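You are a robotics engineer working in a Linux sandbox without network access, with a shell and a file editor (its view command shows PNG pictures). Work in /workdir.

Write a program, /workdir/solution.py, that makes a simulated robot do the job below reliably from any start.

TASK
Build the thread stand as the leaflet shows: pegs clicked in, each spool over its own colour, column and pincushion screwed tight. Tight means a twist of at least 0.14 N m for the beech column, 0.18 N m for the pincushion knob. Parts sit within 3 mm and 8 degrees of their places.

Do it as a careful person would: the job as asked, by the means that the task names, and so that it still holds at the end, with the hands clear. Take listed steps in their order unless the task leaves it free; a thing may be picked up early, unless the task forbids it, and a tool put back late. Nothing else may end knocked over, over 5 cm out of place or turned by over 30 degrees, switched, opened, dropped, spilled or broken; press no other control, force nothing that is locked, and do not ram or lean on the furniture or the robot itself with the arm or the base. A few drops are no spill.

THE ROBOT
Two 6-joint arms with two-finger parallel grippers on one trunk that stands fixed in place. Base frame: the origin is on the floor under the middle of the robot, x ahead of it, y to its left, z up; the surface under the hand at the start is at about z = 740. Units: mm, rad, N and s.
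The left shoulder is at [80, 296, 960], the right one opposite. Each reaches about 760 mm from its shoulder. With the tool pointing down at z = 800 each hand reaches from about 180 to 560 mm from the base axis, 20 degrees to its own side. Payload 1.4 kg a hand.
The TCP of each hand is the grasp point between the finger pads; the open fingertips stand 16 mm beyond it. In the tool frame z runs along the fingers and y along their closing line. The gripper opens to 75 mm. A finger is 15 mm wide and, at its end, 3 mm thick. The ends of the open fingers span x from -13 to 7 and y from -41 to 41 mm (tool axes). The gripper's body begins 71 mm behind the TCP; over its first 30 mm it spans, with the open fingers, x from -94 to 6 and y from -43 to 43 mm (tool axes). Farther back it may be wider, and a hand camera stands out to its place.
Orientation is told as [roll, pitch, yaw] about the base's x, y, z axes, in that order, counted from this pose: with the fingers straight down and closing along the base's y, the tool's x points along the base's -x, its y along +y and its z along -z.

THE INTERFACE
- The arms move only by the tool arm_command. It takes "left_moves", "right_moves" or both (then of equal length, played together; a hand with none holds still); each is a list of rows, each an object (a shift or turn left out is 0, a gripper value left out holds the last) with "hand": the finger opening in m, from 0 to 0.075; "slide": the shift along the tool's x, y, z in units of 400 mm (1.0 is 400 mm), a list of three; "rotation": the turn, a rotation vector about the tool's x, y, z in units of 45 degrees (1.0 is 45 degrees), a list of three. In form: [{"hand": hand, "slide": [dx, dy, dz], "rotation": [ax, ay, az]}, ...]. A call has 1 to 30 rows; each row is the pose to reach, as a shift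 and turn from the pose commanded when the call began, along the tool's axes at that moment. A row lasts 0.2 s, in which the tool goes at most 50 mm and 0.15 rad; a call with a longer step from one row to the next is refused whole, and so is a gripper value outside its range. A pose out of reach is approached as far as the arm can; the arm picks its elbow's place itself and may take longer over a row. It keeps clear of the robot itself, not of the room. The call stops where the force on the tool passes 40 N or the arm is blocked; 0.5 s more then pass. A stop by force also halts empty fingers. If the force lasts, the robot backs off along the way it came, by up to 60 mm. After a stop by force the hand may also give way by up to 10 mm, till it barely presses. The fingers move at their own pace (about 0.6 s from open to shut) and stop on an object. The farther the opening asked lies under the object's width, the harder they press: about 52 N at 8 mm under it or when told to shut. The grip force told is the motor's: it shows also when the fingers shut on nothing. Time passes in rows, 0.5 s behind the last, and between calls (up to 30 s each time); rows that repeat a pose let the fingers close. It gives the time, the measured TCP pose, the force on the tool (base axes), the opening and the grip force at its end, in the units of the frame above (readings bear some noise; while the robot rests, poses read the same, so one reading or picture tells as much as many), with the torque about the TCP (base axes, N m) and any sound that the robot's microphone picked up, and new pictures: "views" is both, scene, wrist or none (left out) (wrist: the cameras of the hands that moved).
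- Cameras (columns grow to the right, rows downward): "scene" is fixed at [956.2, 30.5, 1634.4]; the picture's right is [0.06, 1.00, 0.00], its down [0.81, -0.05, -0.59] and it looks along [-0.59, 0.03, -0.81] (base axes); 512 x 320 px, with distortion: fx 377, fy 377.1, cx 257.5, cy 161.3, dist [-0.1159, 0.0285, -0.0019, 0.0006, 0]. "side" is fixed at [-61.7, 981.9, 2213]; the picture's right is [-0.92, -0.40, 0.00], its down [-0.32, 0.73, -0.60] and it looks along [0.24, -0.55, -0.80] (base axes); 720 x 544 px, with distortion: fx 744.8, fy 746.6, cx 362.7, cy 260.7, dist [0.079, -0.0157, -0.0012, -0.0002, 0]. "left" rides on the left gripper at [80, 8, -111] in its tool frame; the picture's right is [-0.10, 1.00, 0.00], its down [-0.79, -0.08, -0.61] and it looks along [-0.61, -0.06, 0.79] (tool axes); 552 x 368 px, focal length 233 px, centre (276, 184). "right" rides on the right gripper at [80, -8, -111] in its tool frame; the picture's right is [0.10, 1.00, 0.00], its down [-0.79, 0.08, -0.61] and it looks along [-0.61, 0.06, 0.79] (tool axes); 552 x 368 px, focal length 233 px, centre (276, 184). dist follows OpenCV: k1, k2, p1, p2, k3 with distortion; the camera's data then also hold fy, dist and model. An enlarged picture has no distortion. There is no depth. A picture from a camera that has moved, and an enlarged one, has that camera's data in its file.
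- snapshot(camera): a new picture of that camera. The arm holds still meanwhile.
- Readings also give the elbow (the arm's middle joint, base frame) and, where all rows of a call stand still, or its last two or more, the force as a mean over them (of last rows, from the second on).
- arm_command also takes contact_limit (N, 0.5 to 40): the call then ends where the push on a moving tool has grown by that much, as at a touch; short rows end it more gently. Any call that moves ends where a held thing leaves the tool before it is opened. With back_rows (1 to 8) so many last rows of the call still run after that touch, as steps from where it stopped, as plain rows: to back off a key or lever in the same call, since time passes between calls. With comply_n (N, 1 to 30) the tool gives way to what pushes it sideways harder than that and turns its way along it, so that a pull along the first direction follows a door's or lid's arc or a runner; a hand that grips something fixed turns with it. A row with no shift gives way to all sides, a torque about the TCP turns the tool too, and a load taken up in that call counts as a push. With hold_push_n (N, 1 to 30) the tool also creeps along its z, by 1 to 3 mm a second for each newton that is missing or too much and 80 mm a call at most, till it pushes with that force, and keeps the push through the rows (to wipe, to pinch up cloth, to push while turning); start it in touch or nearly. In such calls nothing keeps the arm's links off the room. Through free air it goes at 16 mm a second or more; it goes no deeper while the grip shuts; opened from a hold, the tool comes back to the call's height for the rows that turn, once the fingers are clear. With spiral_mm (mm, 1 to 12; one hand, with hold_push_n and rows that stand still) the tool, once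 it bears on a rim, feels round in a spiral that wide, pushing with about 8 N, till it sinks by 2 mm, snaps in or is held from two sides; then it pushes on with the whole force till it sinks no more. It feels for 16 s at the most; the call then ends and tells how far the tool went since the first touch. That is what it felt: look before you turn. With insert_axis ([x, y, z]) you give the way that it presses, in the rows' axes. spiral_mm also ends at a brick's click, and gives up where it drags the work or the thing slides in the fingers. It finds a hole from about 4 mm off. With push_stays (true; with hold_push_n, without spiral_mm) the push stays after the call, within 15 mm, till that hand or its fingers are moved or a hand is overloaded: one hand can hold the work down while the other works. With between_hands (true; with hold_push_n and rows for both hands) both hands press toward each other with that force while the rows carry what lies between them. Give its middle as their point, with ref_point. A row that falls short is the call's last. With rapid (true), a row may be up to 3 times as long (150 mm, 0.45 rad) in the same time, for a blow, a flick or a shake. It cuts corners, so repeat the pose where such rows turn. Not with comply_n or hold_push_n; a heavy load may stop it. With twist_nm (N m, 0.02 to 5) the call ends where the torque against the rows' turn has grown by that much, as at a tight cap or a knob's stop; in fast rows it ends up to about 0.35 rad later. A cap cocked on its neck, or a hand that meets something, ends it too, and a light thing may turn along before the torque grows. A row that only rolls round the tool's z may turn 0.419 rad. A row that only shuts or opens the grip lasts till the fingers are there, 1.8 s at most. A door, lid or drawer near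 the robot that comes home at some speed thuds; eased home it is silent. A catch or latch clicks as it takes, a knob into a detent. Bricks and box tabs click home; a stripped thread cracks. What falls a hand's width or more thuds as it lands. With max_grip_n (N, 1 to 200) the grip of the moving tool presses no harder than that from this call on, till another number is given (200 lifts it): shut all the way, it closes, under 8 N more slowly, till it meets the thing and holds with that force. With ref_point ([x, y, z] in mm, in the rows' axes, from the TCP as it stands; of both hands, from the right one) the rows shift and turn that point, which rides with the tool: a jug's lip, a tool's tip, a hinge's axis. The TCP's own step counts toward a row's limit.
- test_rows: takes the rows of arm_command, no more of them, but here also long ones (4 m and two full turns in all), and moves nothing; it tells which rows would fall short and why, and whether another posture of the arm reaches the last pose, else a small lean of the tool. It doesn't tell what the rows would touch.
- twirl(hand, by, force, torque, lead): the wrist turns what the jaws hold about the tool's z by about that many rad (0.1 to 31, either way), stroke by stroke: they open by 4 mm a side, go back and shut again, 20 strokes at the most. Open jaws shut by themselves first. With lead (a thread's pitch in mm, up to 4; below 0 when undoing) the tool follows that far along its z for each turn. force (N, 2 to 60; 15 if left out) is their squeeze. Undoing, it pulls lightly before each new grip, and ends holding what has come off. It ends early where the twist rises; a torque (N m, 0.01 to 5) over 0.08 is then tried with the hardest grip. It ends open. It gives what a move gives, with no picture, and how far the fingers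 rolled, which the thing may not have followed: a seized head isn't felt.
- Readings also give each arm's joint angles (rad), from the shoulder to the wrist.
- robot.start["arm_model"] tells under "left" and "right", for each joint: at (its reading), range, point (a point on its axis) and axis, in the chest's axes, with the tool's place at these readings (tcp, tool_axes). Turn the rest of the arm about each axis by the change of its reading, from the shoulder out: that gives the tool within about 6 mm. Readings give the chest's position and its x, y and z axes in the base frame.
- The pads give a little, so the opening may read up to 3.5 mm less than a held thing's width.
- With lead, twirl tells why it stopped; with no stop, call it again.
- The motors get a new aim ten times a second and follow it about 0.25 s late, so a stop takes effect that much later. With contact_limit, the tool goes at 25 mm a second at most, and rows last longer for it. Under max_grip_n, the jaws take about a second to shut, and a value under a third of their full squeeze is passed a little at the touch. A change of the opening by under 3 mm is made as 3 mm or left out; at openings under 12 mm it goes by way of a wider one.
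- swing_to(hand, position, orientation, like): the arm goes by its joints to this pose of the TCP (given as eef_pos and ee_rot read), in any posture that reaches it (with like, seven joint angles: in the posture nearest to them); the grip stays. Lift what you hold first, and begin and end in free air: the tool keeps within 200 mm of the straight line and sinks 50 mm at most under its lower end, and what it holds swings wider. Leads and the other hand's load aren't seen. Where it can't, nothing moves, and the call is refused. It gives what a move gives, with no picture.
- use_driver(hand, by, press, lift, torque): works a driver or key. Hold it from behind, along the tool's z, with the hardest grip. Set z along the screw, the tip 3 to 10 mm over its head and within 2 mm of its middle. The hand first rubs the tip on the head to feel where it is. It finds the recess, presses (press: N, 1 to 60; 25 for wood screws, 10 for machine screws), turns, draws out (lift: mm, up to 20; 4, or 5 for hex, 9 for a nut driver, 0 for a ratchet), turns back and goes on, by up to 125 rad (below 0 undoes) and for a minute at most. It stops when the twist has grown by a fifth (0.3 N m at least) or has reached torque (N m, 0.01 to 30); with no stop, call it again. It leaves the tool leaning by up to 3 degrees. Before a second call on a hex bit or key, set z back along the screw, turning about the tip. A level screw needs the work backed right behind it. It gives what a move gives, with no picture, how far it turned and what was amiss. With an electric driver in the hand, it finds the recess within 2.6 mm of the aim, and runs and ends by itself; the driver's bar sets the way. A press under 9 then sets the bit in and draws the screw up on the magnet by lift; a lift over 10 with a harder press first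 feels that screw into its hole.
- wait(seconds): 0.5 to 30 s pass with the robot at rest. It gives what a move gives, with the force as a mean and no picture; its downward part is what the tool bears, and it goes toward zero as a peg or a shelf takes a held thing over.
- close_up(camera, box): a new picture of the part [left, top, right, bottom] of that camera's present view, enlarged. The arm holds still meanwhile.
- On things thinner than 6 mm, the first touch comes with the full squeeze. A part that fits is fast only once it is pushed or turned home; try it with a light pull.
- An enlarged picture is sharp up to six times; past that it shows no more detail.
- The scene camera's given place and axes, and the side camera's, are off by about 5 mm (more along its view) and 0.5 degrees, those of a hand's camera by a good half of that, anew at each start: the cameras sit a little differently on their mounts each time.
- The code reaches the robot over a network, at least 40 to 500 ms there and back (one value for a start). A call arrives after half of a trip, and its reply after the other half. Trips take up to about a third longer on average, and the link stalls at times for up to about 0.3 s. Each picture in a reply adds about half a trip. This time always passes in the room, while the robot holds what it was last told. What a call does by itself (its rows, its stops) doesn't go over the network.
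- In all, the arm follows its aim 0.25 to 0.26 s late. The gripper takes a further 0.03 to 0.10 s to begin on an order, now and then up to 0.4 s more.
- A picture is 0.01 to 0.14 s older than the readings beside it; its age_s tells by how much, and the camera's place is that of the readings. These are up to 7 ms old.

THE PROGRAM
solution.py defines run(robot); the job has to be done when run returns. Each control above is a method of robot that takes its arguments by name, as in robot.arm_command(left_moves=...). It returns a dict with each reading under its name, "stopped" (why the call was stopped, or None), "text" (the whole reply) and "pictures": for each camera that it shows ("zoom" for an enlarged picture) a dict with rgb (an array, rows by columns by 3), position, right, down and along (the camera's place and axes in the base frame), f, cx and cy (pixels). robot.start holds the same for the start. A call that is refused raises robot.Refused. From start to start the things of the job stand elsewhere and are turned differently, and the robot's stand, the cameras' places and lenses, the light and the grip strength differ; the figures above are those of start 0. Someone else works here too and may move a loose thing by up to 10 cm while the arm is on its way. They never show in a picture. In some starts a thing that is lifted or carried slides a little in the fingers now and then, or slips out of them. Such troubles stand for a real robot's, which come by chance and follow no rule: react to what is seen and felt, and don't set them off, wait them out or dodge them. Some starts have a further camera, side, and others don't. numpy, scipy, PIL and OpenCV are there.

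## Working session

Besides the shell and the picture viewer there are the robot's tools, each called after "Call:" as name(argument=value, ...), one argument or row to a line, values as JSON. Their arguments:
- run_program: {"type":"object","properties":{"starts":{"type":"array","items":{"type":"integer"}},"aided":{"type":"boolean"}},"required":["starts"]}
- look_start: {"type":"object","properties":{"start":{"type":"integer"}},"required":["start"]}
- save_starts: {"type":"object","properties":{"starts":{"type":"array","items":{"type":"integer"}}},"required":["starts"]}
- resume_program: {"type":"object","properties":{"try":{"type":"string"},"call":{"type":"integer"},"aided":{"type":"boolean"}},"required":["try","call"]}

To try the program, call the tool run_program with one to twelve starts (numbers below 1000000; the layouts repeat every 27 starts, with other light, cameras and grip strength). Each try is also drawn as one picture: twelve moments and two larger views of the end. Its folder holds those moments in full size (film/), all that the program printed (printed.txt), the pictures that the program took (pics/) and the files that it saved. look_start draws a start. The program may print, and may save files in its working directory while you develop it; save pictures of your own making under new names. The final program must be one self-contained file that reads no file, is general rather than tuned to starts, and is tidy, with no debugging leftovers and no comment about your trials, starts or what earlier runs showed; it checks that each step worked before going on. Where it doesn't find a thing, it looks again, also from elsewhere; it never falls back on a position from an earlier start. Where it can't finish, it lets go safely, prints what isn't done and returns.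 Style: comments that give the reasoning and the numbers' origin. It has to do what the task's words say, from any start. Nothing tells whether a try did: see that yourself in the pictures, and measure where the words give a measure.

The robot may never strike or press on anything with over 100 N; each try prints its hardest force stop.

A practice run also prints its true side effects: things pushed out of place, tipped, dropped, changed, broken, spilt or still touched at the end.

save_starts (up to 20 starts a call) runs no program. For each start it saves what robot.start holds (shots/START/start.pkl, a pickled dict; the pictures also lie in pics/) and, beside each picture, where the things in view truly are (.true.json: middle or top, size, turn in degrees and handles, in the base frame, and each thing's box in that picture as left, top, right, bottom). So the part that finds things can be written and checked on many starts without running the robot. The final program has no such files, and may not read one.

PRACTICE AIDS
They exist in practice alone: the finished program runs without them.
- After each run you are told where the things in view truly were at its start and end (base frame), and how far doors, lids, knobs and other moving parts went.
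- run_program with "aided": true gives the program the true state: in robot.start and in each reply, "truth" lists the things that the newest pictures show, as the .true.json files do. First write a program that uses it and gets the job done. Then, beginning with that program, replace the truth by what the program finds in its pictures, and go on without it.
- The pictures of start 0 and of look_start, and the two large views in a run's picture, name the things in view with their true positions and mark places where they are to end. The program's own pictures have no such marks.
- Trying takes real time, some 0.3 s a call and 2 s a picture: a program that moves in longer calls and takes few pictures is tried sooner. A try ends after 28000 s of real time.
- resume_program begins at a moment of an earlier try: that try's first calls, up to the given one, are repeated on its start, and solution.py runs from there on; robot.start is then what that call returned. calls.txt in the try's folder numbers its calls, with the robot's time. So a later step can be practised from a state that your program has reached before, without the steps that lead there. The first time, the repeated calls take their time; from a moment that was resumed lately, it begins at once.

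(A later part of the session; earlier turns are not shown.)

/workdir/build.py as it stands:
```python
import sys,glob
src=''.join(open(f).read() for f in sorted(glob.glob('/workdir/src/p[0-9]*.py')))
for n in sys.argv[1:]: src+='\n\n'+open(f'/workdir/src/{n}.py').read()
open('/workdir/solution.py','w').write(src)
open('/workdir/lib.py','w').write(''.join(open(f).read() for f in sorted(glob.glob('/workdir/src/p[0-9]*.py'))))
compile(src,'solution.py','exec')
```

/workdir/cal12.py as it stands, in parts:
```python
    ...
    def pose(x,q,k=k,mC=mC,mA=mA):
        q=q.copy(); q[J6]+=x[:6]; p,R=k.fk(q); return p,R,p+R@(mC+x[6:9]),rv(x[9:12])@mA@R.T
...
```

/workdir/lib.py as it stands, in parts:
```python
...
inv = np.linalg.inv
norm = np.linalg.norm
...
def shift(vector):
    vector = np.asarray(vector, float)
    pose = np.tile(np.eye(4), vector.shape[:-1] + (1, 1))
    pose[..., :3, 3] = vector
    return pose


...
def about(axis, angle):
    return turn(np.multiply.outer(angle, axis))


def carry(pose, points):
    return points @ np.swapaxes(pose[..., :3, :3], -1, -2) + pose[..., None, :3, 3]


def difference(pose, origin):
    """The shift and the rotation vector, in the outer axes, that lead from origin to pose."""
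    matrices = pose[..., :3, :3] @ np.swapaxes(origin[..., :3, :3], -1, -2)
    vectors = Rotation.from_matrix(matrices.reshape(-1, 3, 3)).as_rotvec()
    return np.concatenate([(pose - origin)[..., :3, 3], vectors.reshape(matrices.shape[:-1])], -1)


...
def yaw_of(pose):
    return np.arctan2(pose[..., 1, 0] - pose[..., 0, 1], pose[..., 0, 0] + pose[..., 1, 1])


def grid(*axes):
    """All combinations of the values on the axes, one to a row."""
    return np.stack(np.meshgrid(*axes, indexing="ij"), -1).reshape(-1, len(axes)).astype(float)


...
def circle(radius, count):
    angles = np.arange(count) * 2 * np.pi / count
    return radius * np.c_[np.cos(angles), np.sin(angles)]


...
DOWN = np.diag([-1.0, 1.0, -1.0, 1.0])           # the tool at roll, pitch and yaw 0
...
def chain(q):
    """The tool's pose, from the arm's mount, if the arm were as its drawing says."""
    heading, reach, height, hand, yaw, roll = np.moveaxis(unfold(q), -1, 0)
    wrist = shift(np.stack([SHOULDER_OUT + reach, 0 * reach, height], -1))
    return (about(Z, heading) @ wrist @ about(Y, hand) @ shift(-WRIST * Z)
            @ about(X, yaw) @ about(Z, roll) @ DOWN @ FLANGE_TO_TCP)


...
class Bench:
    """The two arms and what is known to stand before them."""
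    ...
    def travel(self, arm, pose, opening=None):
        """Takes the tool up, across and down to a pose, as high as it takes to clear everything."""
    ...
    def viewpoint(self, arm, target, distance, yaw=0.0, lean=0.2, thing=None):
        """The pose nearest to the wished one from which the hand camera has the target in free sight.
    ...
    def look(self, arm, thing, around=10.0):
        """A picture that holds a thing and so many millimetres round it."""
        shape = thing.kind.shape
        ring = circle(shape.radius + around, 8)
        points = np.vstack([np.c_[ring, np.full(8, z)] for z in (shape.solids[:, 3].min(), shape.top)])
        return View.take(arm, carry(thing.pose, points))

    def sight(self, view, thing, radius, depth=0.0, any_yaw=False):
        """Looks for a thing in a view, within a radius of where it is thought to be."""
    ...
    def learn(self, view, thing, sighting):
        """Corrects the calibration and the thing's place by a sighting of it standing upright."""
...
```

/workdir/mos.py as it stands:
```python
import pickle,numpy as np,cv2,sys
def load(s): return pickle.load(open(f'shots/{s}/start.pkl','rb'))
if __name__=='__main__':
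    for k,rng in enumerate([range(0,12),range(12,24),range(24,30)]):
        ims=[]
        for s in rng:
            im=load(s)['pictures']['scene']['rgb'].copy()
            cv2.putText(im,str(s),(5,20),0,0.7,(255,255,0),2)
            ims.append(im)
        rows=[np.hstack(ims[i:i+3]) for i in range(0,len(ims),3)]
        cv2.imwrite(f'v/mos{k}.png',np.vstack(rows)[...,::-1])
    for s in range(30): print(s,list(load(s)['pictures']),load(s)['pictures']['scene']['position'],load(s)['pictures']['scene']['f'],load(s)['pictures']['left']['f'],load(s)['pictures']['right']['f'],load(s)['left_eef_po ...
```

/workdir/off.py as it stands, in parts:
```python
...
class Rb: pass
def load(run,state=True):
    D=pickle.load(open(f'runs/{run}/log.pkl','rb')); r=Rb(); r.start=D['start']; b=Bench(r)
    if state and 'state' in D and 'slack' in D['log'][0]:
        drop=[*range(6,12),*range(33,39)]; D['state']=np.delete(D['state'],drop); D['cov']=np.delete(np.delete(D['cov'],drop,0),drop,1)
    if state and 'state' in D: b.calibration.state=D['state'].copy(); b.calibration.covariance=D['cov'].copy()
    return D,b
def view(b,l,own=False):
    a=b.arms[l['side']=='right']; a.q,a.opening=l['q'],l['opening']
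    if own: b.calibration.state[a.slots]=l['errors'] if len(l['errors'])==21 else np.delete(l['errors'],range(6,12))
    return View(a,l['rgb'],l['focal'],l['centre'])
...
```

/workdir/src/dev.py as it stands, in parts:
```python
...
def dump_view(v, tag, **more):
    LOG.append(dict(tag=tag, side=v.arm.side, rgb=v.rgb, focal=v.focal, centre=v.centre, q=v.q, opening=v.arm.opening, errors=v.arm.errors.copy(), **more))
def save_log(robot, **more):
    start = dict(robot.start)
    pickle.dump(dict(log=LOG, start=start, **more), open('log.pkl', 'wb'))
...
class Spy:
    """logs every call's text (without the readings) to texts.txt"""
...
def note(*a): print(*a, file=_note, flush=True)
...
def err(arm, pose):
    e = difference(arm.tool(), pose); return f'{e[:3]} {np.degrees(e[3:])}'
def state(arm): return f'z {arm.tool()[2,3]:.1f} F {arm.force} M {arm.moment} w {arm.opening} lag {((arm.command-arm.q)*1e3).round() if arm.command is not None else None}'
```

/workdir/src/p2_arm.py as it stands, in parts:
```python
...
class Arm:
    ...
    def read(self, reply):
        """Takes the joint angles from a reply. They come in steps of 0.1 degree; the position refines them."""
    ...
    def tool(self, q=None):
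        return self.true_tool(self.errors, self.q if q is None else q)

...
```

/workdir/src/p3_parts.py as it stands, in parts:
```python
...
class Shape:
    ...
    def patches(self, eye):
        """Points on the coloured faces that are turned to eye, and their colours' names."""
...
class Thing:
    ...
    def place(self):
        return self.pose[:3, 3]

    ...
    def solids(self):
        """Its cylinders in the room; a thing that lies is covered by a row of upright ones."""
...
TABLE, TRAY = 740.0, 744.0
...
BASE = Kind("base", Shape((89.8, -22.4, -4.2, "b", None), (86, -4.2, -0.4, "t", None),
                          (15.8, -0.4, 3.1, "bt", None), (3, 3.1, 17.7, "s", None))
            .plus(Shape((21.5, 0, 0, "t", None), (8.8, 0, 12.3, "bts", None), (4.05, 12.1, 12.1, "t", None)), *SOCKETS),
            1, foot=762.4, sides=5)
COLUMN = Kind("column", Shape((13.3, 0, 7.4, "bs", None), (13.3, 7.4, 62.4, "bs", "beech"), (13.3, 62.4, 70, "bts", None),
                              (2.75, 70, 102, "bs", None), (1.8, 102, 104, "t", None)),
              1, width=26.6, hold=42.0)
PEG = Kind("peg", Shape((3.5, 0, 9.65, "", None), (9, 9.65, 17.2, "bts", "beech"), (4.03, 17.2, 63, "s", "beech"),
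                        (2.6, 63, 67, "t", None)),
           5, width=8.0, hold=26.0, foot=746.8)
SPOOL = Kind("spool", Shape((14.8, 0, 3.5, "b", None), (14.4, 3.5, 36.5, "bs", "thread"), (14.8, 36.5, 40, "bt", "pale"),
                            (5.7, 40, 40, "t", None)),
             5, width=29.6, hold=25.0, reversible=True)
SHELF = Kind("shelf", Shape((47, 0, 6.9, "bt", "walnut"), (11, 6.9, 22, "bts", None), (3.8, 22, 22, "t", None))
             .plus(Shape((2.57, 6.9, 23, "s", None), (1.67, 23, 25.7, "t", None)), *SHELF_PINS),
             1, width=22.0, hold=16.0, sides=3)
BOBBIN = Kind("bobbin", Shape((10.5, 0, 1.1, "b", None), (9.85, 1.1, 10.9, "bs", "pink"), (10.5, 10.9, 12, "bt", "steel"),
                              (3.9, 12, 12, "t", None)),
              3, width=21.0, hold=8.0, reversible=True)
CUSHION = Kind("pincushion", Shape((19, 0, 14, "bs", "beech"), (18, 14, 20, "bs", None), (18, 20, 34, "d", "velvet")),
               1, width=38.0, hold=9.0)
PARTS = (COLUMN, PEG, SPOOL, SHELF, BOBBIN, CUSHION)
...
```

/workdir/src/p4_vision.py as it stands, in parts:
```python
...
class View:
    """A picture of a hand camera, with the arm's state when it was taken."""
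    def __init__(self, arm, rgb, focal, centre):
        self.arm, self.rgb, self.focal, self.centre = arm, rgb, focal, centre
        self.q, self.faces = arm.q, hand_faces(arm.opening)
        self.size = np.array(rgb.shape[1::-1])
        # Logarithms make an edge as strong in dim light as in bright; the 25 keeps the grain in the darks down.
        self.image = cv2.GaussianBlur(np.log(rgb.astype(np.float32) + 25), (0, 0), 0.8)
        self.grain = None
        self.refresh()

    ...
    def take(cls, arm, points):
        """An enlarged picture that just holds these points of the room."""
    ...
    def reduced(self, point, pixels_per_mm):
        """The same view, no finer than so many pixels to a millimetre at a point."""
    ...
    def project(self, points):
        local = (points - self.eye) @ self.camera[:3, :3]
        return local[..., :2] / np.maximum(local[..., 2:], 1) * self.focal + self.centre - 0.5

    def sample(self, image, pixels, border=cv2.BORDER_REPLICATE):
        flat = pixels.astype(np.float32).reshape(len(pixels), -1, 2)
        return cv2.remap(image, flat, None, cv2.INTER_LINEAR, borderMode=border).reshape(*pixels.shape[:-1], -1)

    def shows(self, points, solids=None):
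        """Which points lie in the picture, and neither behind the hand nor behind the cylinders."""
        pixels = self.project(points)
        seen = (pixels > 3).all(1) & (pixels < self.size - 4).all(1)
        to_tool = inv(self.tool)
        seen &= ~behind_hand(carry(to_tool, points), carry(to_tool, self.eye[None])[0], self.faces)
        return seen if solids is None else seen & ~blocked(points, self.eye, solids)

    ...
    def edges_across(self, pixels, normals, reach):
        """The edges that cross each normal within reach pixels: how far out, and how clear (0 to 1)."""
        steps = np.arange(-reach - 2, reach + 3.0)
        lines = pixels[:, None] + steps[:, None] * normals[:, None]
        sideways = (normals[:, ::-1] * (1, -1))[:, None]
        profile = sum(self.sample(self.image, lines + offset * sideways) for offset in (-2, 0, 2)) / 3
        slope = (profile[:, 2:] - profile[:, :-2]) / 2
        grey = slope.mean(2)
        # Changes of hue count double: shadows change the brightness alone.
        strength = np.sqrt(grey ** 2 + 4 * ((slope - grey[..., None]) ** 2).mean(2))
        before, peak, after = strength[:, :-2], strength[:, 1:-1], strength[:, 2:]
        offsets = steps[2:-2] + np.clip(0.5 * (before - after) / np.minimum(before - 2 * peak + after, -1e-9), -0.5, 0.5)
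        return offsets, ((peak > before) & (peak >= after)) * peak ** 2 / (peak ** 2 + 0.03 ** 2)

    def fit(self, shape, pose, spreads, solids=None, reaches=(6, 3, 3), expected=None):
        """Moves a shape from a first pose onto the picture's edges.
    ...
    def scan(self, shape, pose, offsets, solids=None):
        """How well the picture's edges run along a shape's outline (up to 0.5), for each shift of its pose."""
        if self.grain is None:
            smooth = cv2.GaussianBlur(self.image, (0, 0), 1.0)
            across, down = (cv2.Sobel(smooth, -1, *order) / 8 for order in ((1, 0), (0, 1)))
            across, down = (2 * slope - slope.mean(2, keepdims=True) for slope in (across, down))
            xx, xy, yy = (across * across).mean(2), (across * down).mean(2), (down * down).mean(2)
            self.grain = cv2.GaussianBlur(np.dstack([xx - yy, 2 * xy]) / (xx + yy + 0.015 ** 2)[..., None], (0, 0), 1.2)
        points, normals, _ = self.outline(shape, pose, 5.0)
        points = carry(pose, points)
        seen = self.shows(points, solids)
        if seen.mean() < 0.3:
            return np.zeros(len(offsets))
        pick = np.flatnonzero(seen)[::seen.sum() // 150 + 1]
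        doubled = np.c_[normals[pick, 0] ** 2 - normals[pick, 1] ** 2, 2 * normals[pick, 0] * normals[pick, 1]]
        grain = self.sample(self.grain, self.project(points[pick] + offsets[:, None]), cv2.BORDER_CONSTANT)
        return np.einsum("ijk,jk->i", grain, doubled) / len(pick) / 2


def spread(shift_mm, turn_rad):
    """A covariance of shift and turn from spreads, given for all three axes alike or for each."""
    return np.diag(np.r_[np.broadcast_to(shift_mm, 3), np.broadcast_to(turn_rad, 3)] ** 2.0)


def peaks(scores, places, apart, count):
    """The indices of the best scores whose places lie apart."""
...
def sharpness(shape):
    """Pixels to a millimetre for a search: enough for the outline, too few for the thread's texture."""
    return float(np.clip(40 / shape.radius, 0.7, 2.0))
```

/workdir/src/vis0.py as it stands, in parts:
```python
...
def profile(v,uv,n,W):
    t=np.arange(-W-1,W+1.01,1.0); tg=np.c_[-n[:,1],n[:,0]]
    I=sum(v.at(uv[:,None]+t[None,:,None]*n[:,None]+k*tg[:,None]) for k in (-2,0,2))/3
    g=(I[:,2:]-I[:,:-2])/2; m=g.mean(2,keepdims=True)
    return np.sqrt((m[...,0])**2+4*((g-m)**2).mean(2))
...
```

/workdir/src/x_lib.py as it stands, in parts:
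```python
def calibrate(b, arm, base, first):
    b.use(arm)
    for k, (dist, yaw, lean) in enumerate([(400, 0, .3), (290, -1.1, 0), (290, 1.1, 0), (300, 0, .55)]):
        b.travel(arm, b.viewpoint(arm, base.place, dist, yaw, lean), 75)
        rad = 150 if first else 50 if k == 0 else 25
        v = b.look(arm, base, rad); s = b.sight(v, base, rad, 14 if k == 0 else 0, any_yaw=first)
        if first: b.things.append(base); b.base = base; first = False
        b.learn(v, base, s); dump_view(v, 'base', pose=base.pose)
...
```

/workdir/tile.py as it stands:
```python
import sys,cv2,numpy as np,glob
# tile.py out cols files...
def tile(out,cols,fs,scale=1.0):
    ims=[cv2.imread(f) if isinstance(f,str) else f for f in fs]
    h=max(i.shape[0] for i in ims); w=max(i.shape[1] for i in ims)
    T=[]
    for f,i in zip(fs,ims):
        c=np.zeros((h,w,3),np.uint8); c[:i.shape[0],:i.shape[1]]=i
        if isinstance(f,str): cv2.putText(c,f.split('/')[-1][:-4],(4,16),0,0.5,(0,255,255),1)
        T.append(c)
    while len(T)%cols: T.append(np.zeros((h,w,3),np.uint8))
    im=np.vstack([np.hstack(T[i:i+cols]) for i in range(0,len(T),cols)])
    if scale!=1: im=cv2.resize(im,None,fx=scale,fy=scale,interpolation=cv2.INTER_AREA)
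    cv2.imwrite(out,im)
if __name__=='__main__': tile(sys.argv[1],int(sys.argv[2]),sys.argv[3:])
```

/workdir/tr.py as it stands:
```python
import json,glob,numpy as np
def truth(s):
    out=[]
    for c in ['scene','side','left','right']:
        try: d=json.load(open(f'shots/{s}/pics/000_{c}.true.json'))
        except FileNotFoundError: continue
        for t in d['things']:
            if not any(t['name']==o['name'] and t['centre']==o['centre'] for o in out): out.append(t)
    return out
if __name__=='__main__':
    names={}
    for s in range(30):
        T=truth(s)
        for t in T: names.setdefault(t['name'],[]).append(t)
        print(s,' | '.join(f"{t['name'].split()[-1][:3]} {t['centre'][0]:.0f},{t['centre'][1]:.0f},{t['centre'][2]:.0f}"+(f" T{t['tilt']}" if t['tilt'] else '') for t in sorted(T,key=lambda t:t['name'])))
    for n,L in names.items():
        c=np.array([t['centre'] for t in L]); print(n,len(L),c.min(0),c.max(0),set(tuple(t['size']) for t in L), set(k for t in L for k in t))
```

View /workdir/v/f.png

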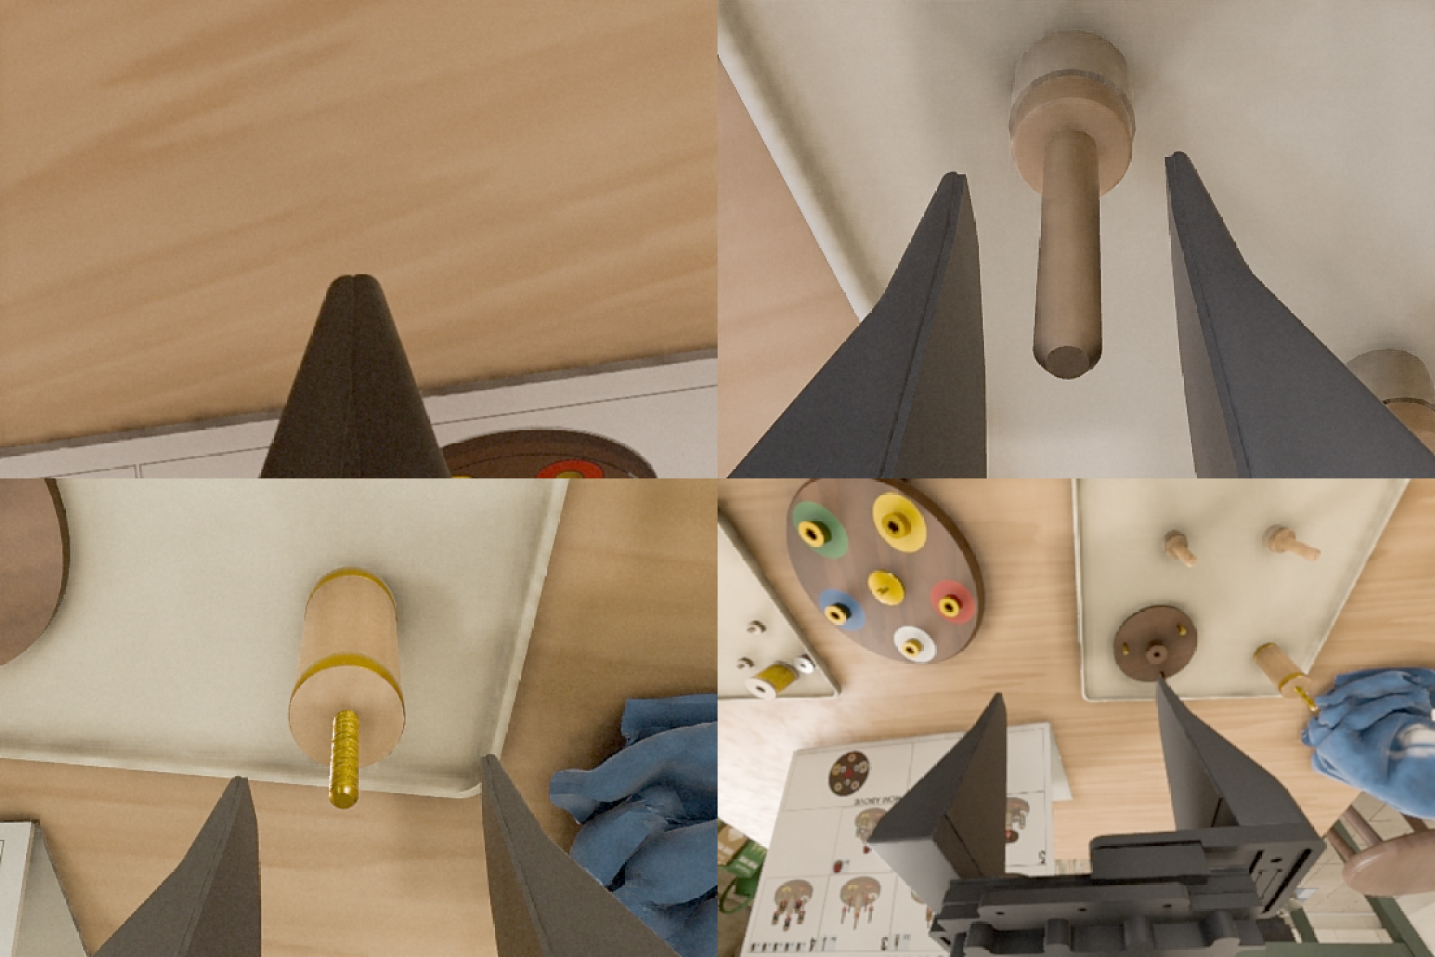

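```bash
cd /workdir && cat > t8.py <<'E'
from off import *
import mos
# rectify each start picture onto the finger planes and take the median
A=[];B=[]
ys=np.arange(25,70,.125); zs=np.arange(24,-46,-.125); xs=np.arange(20,-50,-.125)
for s in range(30):
    r=Rb(); r.start=mos.load(s); b=Bench(r)
    for arm in b.arms:
        p=r.start['pictures'][arm.side]; v=View(arm,np.asarray(p['rgb']),p['f'],np.array([p['cx'],p['cy']]))
        g=v.rgb.astype(np.float32).mean(2)
        for sg in (1,-1):
            P=np.stack(np.broadcast_arrays(7.,sg*ys[None],zs[:,None]),-1); A.append(cv2.remap(g,v.project(carry(v.tool,P.reshape(-1,3))).reshape(*P.shape[:2],2).astype(np.float32),None,cv2.INTER_LINEAR))
            P=np.stack(np.broadcast_arrays(xs[None],sg*37.5,zs[:,None]),-1); B.append(cv2.remap(g,v.project(carry(v.tool,P.reshape(-1,3))).reshape(*P.shape[:2],2).astype(np.float32),None,cv2.INTER_LINEAR))
    if s==0: print(arm.lens,[a.opening for a in b.arms])
def m(L): return np.mean([(x<0.5*(np.percentile(x,15)+np.percentile(x,75))) for x in L],0)
a,bb=m(A),m(B)
for z in (18,16,15,14,12,8,4,0,-4,-8,-10,-12,-16,-20,-25,-30,-35):
    i=np.argmin(abs(zs-z)); d=np.flatnonzero(a[i]>.5); e=np.flatnonzero(bb[i]>.5)
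    print(z,'outer',ys[d[-1]]-37.5 if len(d) else None,'front',xs[e[-1]] if len(e) else None)
tile('v/f.png',4,[cv2.cvtColor(np.uint8(np.clip(x,0,255)),cv2.COLOR_GRAY2BGR) for x in (255*a,255*bb,A[0],B[0])],0.7)
E
python3 t8.py
```

```text
[[   0.1    -0.79   -0.61   78.9 ]
 [   1.      0.08    0.06   -7.28]
 [   0.     -0.61    0.79 -111.46]
 [   0.      0.      0.      1.  ]] [75.0, 75.0]
18 outer None front None
16 outer None front None
15 outer None front -3.375
14 outer None front -4.5
12 outer None front -8.375
8 outer 2.375 front -12.25
4 outer 3.75 front -14.375
0 outer 3.75 front -17.625
-4 outer 4.25 front -20.5
-8 outer 5.375 front -21.875
-10 outer 6.0 front -23.5
-12 outer 6.25 front -24.625
-16 outer 7.0 front -27.75
-20 outer 8.5 front -30.125
-25 outer 10.625 front -33.5
-30 outer 12.875 front -39.125
-35 outer 14.625 front -49.875
```

View /workdir/v/f.png

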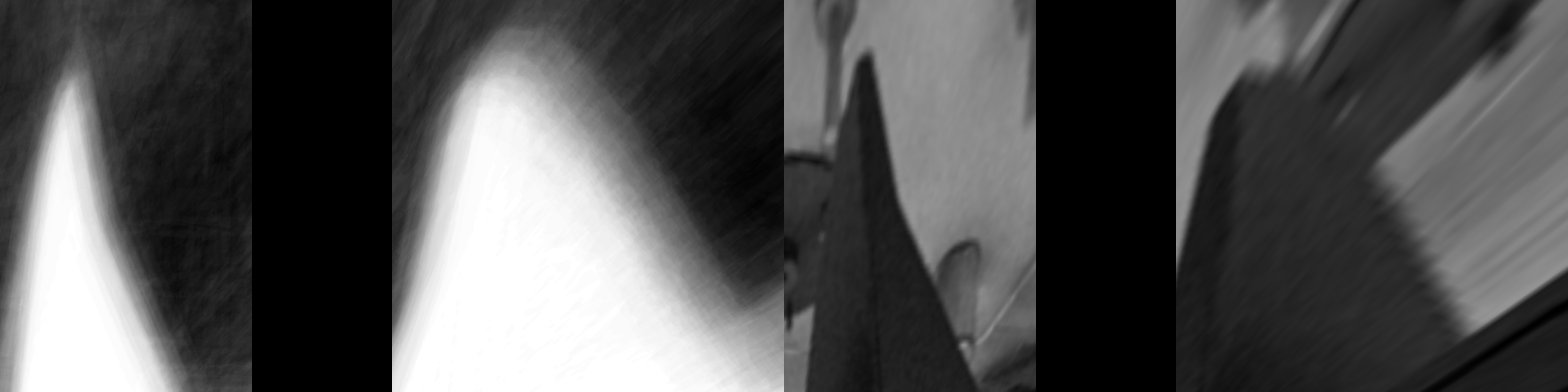

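```bash
cd /workdir && cat > t9.py <<'E'
from off import *
import mos
for s in (0,1,2,3,12):
    r=Rb(); r.start=mos.load(s); b=Bench(r)
    for arm in b.arms:
        p=r.start['pictures'][arm.side]; told=shift(r.start[arm.side+'_eef_pos']); told[:3,:3]=Rotation.from_euler('xyz',r.start[arm.side+'_ee_rot']).as_matrix(); told=told@DOWN
        print(s,arm.side,arm.lens[:3,3],carry(inv(told),np.array([p['position']]))[0],difference(arm.mount@chain(arm.reading),told)*[1,1,1,1e3,1e3,1e3],r.start['chest position'],np.round(arm.lens[:3,2],4)*100)
E
python3 t9.py; cat start0/pics/000_right.json
```

```text
0 left [  78.82    7.61 -111.53] [  78.85    7.58 -111.52] [ 0.01 -0.05  0.01 -0.   -0.34 -0.21] [-0.1, 0.1, 959.9] [-60.96  -5.97  79.05]
0 right [  78.9    -7.28 -111.46] [  79.09   -7.39 -111.33] [-0.09 -0.07 -0.06  0.18 -0.85  0.34] [-0.1, 0.1, 959.9] [-60.89   5.98  79.1 ]
1 left [  78.81    7.47 -111.36] [  78.76    7.4  -111.36] [ 0.03 -0.04 -0.01  0.66  0.1  -0.58] [0.0, -0.1, 960.1] [-60.96  -6.05  79.04]
1 right [  78.83   -7.3  -111.42] [  78.74   -7.26 -111.48] [ 0.06  0.04  0.04 -0.05  0.24  0.16] [0.0, -0.1, 960.1] [-60.93   5.95  79.07]
2 left [  78.51    7.67 -111.22] [  78.4     7.66 -111.34] [ 0.08  0.04  0.11 -0.13  0.25  0.77] [-0.2, 0.1, 960.0] [-60.85  -6.07  79.12]
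2 right [  79.17   -7.17 -111.47] [  79.39   -7.16 -111.36] [-0.1   0.06 -0.02  0.65 -1.05 -0.32] [-0.2, 0.1, 960.0] [-60.85   5.91  79.13]
3 left [  79.01    7.45 -111.48] [  78.86    7.61 -111.62] [ 0.09  0.08  0.11 -1.25  0.54  0.74] [0.2, 0.2, 959.9] [-61.03  -6.01  78.99]
3 right [  78.82   -7.43 -111.45] [  78.83   -7.44 -111.45] [ 0.   -0.03  0.01 -0.1  -0.08 -0.21] [0.2, 0.2, 959.9] [-61.07   5.96  78.96]
12 left [  78.82    7.75 -111.37] [  78.84    7.75 -111.45] [-0.02  0.03  0.08  0.34  0.04 -0.06] [0.2, 0.1, 960.0] [-60.9   -6.22  79.08]
12 right [  79.03   -7.26 -111.43] [  78.96   -7.28 -111.47] [ 0.06 -0.04  0.03 -0.41  0.02  0.31] [0.2, 0.1, 960.0] [-60.86   5.83  79.13]
{"position": [209.2, -425.9, 1073.4], "right": [-0.0823, 0.9965, 0.0129], "down": [0.8074, 0.0591, 0.5869], "along": [0.5842, 0.0587, -0.8096], "f": 233.1, "cx": 276.0, "cy": 184.0, "age_s": 0.041}
```

```bash
cd /workdir && python3 - <<'E'
s=open('src/p4_vision.py').read()
s=s.replace('''        # Logarithms make an edge as strong in dim light as in bright; the 25 keeps the grain in the darks down.
        self.image = cv2.GaussianBlur(np.log(rgb.astype(np.float32) + 25), (0, 0), 0.8)''','''        # Edges are weighed against the brightness round them; the 25 keeps the grain in the darks down.
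        self.image = cv2.GaussianBlur(rgb.astype(np.float32) + 25, (0, 0), 0.8)''')
s=s.replace("slope = (profile[:, 2:] - profile[:, :-2]) / 2","slope = (profile[:, 2:] - profile[:, :-2]) / 2 / profile.mean(1, keepdims=True)")
s=s.replace("smooth = cv2.GaussianBlur(self.image, (0, 0), 1.0)","smooth = cv2.GaussianBlur(np.log(self.image), (0, 0), 1.0)")
open('src/p4_vision.py','w').write(s)
E
python3 build.py dev; cat > det.py <<'E'
from off import *
from tr import truth
import sys
NAMES={'column':COLUMN,'peg':PEG,'shelf':SHELF,'cotton':SPOOL,'pink':BOBBIN}
def ground(view,z,pitch):
    c=np.array([[0,0],[1,0],[1,1],[0,1]])*view.size; rays=np.c_[(c-view.centre)/view.focal,np.ones(4)]@view.camera[:3,:3].T
    P=view.eye+rays*np.clip((z-view.eye[2])/rays[:,2:],0,700)
    g=grid(*(np.arange(P[:,i].min(),P[:,i].max()+pitch,pitch) for i in (0,1)),[z]); px=view.project(g)
    return g[(px>-30).all(1)&(px<view.size+30).all(1)]
def sweep(view,kind,count,turns=(np.eye(4),),solids=None):
    shape=kind.shape; step=2.5/sharpness(shape); n=round(40/step)
    tiles=ground(view,kind.foot,n*step); offs=grid(*[(np.arange(n)-(n-1)/2)*step]*2,[0])
    coarse=view.reduced(tiles.mean(0),sharpness(shape))
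    starts=np.array([shift(t)@T for t in tiles for T in turns])
    scores=np.concatenate([coarse.scan(shape,S,offs,solids) for S in starts])
    places=(starts[:,None,:3,3]+offs).reshape(-1,3); out=[]
    for i in peaks(scores,places,6,count):
        P=shift(offs[i%len(offs)])@starts[i//len(offs)]; sp=spread((10,10,3),(.03,.03,.3))
        r=coarse.fit(shape,P,sp,solids,(5,3)); s=view.fit(shape,r.pose,sp,solids,(4,3),P); s.score=scores[i]; out.append(s)
    return out
if __name__=='__main__':
  for st in map(int,sys.argv[1:]):
    D,b=load(f'012_start{st}'); T=truth(st); B=[t for t in T if 'base' in t['name']][0]
    base=D['base']; rot=about(Z,((yaw_of(base)-np.radians(B['yaw']-90)+np.pi/5)%(2*np.pi/5))-np.pi/5); G=shift(np.r_[base[:2,3],0])@rot@shift(-np.r_[B['centre'][:2],0])
    for a in b.arms: b.calibration.state[a.slots[11]]+=2.4
    base=Thing(BASE,shift(2.4*Z)@base); t0=time.time(); res={k:[] for k in PARTS}
    for l in D['log']:
        if l['tag']!='survey': continue
        v=view(b,l)
        for k in PARTS:
            for s in sweep(v,k,k.count+2,[about(Z,y) for y in (np.arange(4)*np.pi/6 if k.sides else [0])],base.solids()):
                pts,nm=k.shape.patches(carry(inv(s.pose),v.eye[None])[0]); pts=carry(s.pose,pts); ok=v.shows(pts); col=v.sample(v.image,v.project(pts))-25
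                s.col={n:np.median(col[ok&(nm==n)],0).round().astype(int).tolist() for n in set(nm[ok])}
                res[k].append(s)
    print('start',st,'t %.0f'%(time.time()-t0))
    for k in PARTS:
        tr=[carry(G,np.array([t['centre']]))[0] for t in T if any(n in t['name'] and NAMES[n] is k for n in NAMES)]
        R=sorted(res[k],key=lambda s:-s.support*min(1,s.coverage/.8)); keep=[]
        for s in R:
            if all(norm(s.pose[:2,3]-o.pose[:2,3])>15 for o in keep): keep.append(s)
        print(' ',k.name,' '.join(f"[{s.support:.2f} {s.score:.2f} d{min([norm(s.pose[:2,3]-t[:2]) for t in tr],default=0):.0f}]" for s in keep[:k.count+2]), {str(a):c for a,c in keep[0].col.items()})
E
python3 det.py 20 3 10 17 15 12
```

```text
start 20 t 16
  column [0.66 0.37 d3] [0.44 0.24 d388] [0.41 0.27 d452] {'beech': [112, 71, 37]}
  peg [0.73 0.33 d3] [0.70 0.32 d5] [0.66 0.32 d5] [0.66 0.33 d2] [0.61 0.30 d5] [0.36 0.17 d526] [0.35 0.20 d159] {'beech': [107, 67, 33]}
  spool [0.58 0.37 d4] [0.51 0.35 d8] [0.48 0.34 d8] [0.58 0.32 d240] [0.47 0.34 d8] [0.46 0.29 d6] [0.53 0.33 d211] {'thread': [72, 10, 1], 'pale': [189, 150, 118]}
  shelf [0.83 0.30 d3] [0.31 0.23 d425] [0.20 0.16 d490] {'walnut': [69, 41, 22]}
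  bobbin [0.65 0.38 d5] [0.61 0.34 d8] [0.54 0.32 d5] [0.46 0.26 d438] [0.42 0.28 d327] {'pink': [88, 36, 30], 'steel': [120, 96, 74]}
  pincushion [0.53 0.41 d0] [0.33 0.31 d0] [0.33 0.31 d0] {'velvet': [101, 37, 31], 'beech': [87, 50, 21]}
start 3 t 16
  column [0.58 0.36 d6] [0.42 0.30 d380] [0.40 0.26 d442] {'beech': [134, 99, 69]}
  peg [0.67 0.30 d8] [0.66 0.30 d8] [0.64 0.27 d5] [0.61 0.31 d8] [0.60 0.29 d8] [0.38 0.19 d166] [0.36 0.16 d270] {'beech': [134, 98, 68]}
  spool [0.51 0.35 d1] [0.49 0.38 d5] [0.47 0.32 d1] [0.43 0.32 d4] [0.53 0.27 d198] [0.52 0.33 d171] [0.41 0.35 d4] {'thread': [44, 69, 40], 'pale': [189, 164, 143]}
  shelf [0.73 0.31 d5] [0.20 0.14 d464] [0.19 0.14 d490] {'walnut': [84, 55, 39]}
  bobbin [0.60 0.35 d4] [0.55 0.37 d1] [0.44 0.28 d446] [0.44 0.25 d485] [0.41 0.22 d318] {'pink': [74, 42, 42], 'steel': [165, 156, 150]}
  pincushion [0.54 0.37 d0] [0.33 0.24 d0] [0.32 0.27 d0] {'velvet': [106, 42, 42], 'beech': [81, 54, 31]}
start 10 t 17
  column [0.61 0.33 d7] [0.28 0.24 d604] [0.34 0.25 d459] {'beech': [132, 92, 51]}
  peg [0.64 0.29 d4] [0.63 0.30 d6] [0.62 0.28 d7] [0.57 0.27 d6] [0.55 0.31 d7] [0.32 0.14 d592] [0.27 0.15 d608] {'beech': [112, 76, 40]}
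  spool [0.44 0.33 d4] [0.39 0.33 d3] [0.39 0.33 d1] [0.37 0.31 d3] [0.52 0.21 d174] [0.35 0.21 d575] [0.38 0.29 d143] {'thread': [112, 21, 0], 'pale': [204, 182, 160]}
  shelf [0.76 0.20 d8] [0.18 0.16 d262] [0.19 0.14 d320] {'walnut': [87, 56, 30]}
  bobbin [0.51 0.34 d2] [0.49 0.32 d2] [0.45 0.24 d456] [0.40 0.22 d381] [0.39 0.29 d356] {'pink': [125, 68, 60], 'steel': [145, 131, 108]}
  pincushion [0.38 0.38 d0] [0.29 0.32 d0] [0.30 0.26 d0] {'velvet': [133, 53, 47], 'beech': [61, 39, 17]}/workdir/lib.py:807: RuntimeWarning: Mean of empty slice.
  if seen.mean() < 0.3:
numpy/_core/_methods.py:144: RuntimeWarning: invalid value encountered in scalar divide
  ret = ret.dtype.type(ret / rcount)
Traceback (most recent call last):
  File "/workdir/det.py", line 31, in <module>
    for s in sweep(v,k,k.count+2,[about(Z,y) for y in (np.arange(4)*np.pi/6 if k.sides else [0])],base.solids()):
             ~~~~~^^^^^^^^^^^^^^^^^^^^^^^^^^^^^^^^^^^^^^^^^^^^^^^^^^^^^^^^^^^^^^^^^^^^^^^^^^^^^^^^^^^^^^^^^^^^^^
  File "/workdir/det.py", line 15, in sweep
    scores=np.concatenate([coarse.scan(shape,S,offs,solids) for S in starts])
                           ~~~~~~~~~~~^^^^^^^^^^^^^^^^^^^^^
  File "/workdir/lib.py", line 811, in scan
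    grain = self.sample(self.grain, self.project(points[pick] + offsets[:, None]), cv2.BORDER_CONSTANT)
  File "/workdir/lib.py", line 731, in sample
    return cv2.remap(image, flat, None, cv2.INTER_LINEAR, borderMode=border).reshape(*pixels.shape[:-1], -1)
           ~~~~~~~~~^^^^^^^^^^^^^^^^^^^^^^^^^^^^^^^^^^^^^^^^^^^^^^^^^^^^^^^^
cv2.error: OpenCV(4.12.0) /io/opencv/modules/imgproc/src/imgwarp.cpp:1703: error: (-215:Assertion failed) !_map1.empty() in function 'remap'
```

```bash
cd /workdir && python3 - <<'E'
s=open('src/p4_vision.py').read()
s=s.replace("        if seen.mean() < 0.3:\n","        if seen.sum() <= 0.3 * len(seen):\n")
open('src/p4_vision.py','w').write(s)
E
cat > src/x_photo.py <<'E'
def ground(view,z,pitch):
    c=np.array([[0,0],[1,0],[1,1],[0,1]])*view.size; rays=np.c_[(c-view.centre)/view.focal,np.ones(4)]@view.camera[:3,:3].T
    P=view.eye+rays*np.clip((z-view.eye[2])/rays[:,2:],0,700)
    g=grid(*(np.arange(P[:,i].min(),P[:,i].max()+pitch,pitch) for i in (0,1)),[z]); px=view.project(g)
    return g[(px>-30).all(1)&(px<view.size+30).all(1)]
def sweep(view,kind,count,turns=(np.eye(4),),solids=None):
    shape=kind.shape; step=2.5/sharpness(shape); n=round(40/step)
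    tiles=ground(view,kind.foot,n*step); offs=grid(*[(np.arange(n)-(n-1)/2)*step]*2,[0])
    coarse=view.reduced(tiles.mean(0),sharpness(shape))
    starts=np.array([shift(t)@T for t in tiles for T in turns])
    scores=np.concatenate([coarse.scan(shape,S,offs,solids) for S in starts])
    places=(starts[:,None,:3,3]+offs).reshape(-1,3); out=[]
    for i in peaks(scores,places,6,count):
        P=shift(offs[i%len(offs)])@starts[i//len(offs)]; sp=spread((10,10,3),(.03,.03,.3))
        r=coarse.fit(shape,P,sp,solids,(5,3)); s=view.fit(shape,r.pose,sp,solids,(4,3),P); s.score=scores[i]; out.append(s)
    return out
def run(robot):
    robot = Spy(robot); b = Bench(robot); base = Thing(BASE, shift([430, 10, 762]))
    try:
        for arm in b.arms:
            calibrate(b, arm, base, arm.sign > 0); found = []
            note(arm.side, 'lags', (arm.lags * 1e3).round().tolist())
            for dx, dy in ((-50, 130), (-50, 340), (140, 340), (140, 110)):
                target = np.array([base.place[0] + dx, base.place[1] + dy * arm.sign, 750])
                pose = b.viewpoint(arm, target, 360, 0, .25); b.travel(arm, pose); note(' arrive', err(arm, pose))
                v = View.take(arm, np.c_[circle(150, 8), np.zeros(8)] + target); dump_view(v, 'survey', target=target)
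                for k in ((COLUMN, PEG, SHELF) if arm.sign > 0 else (SPOOL, BOBBIN, CUSHION)):
                    found += [(s.support * min(1, s.coverage / .8), k, s.pose) for s in sweep(v, k, k.count + 1, [about(Z, y) for y in (np.arange(4) * np.pi / 6 if k.sides else [0])], base.solids())]
                if dy == 340: v = View.take(arm, carry(arm.tool(), grid([7], [-52, 52], [20, -15]))); dump_view(v, 'tips')
            new = []
            for q, k, P in sorted(found, key=lambda f: -f[0]):
                if q > .35 and sum(t.kind is k for t in new) < k.count and all(norm(t.place[:2] - P[:2, 3]) > t.kind.shape.radius + k.shape.radius - 3 for t in b.things + new): new.append(Thing(k, shift(P[:3, 3]) @ about(Z, yaw_of(P))))
            b.things += new; b.floor = TRAY + 40; seen = []
            for t in new:
                if sum(o.kind is t.kind for o in seen) >= (2 if t.kind in (SPOOL, BOBBIN) else 1): continue
                seen.append(t)
                for yaw, lean in ((-.5, 0.0), (.5, .6)):
                    b.travel(arm, b.viewpoint(arm, t.place + t.kind.shape.top / 2 * Z, 210, yaw, lean))
                    v = b.look(arm, t, 12); s = b.sight(v, t, 12); b.learn(v, t, s); v = b.look(arm, t, 5); dump_view(v, 'photo', kind=t.kind.name, pose=t.pose)
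                    note(t, '%.2f' % s.support, t.place)
            b.floor = 863
    finally:
        save_log(robot, state=b.calibration.state, cov=b.calibration.covariance, base=base.pose)
E
python3 build.py dev x_lib x_photo
```

```text
(no output)
```

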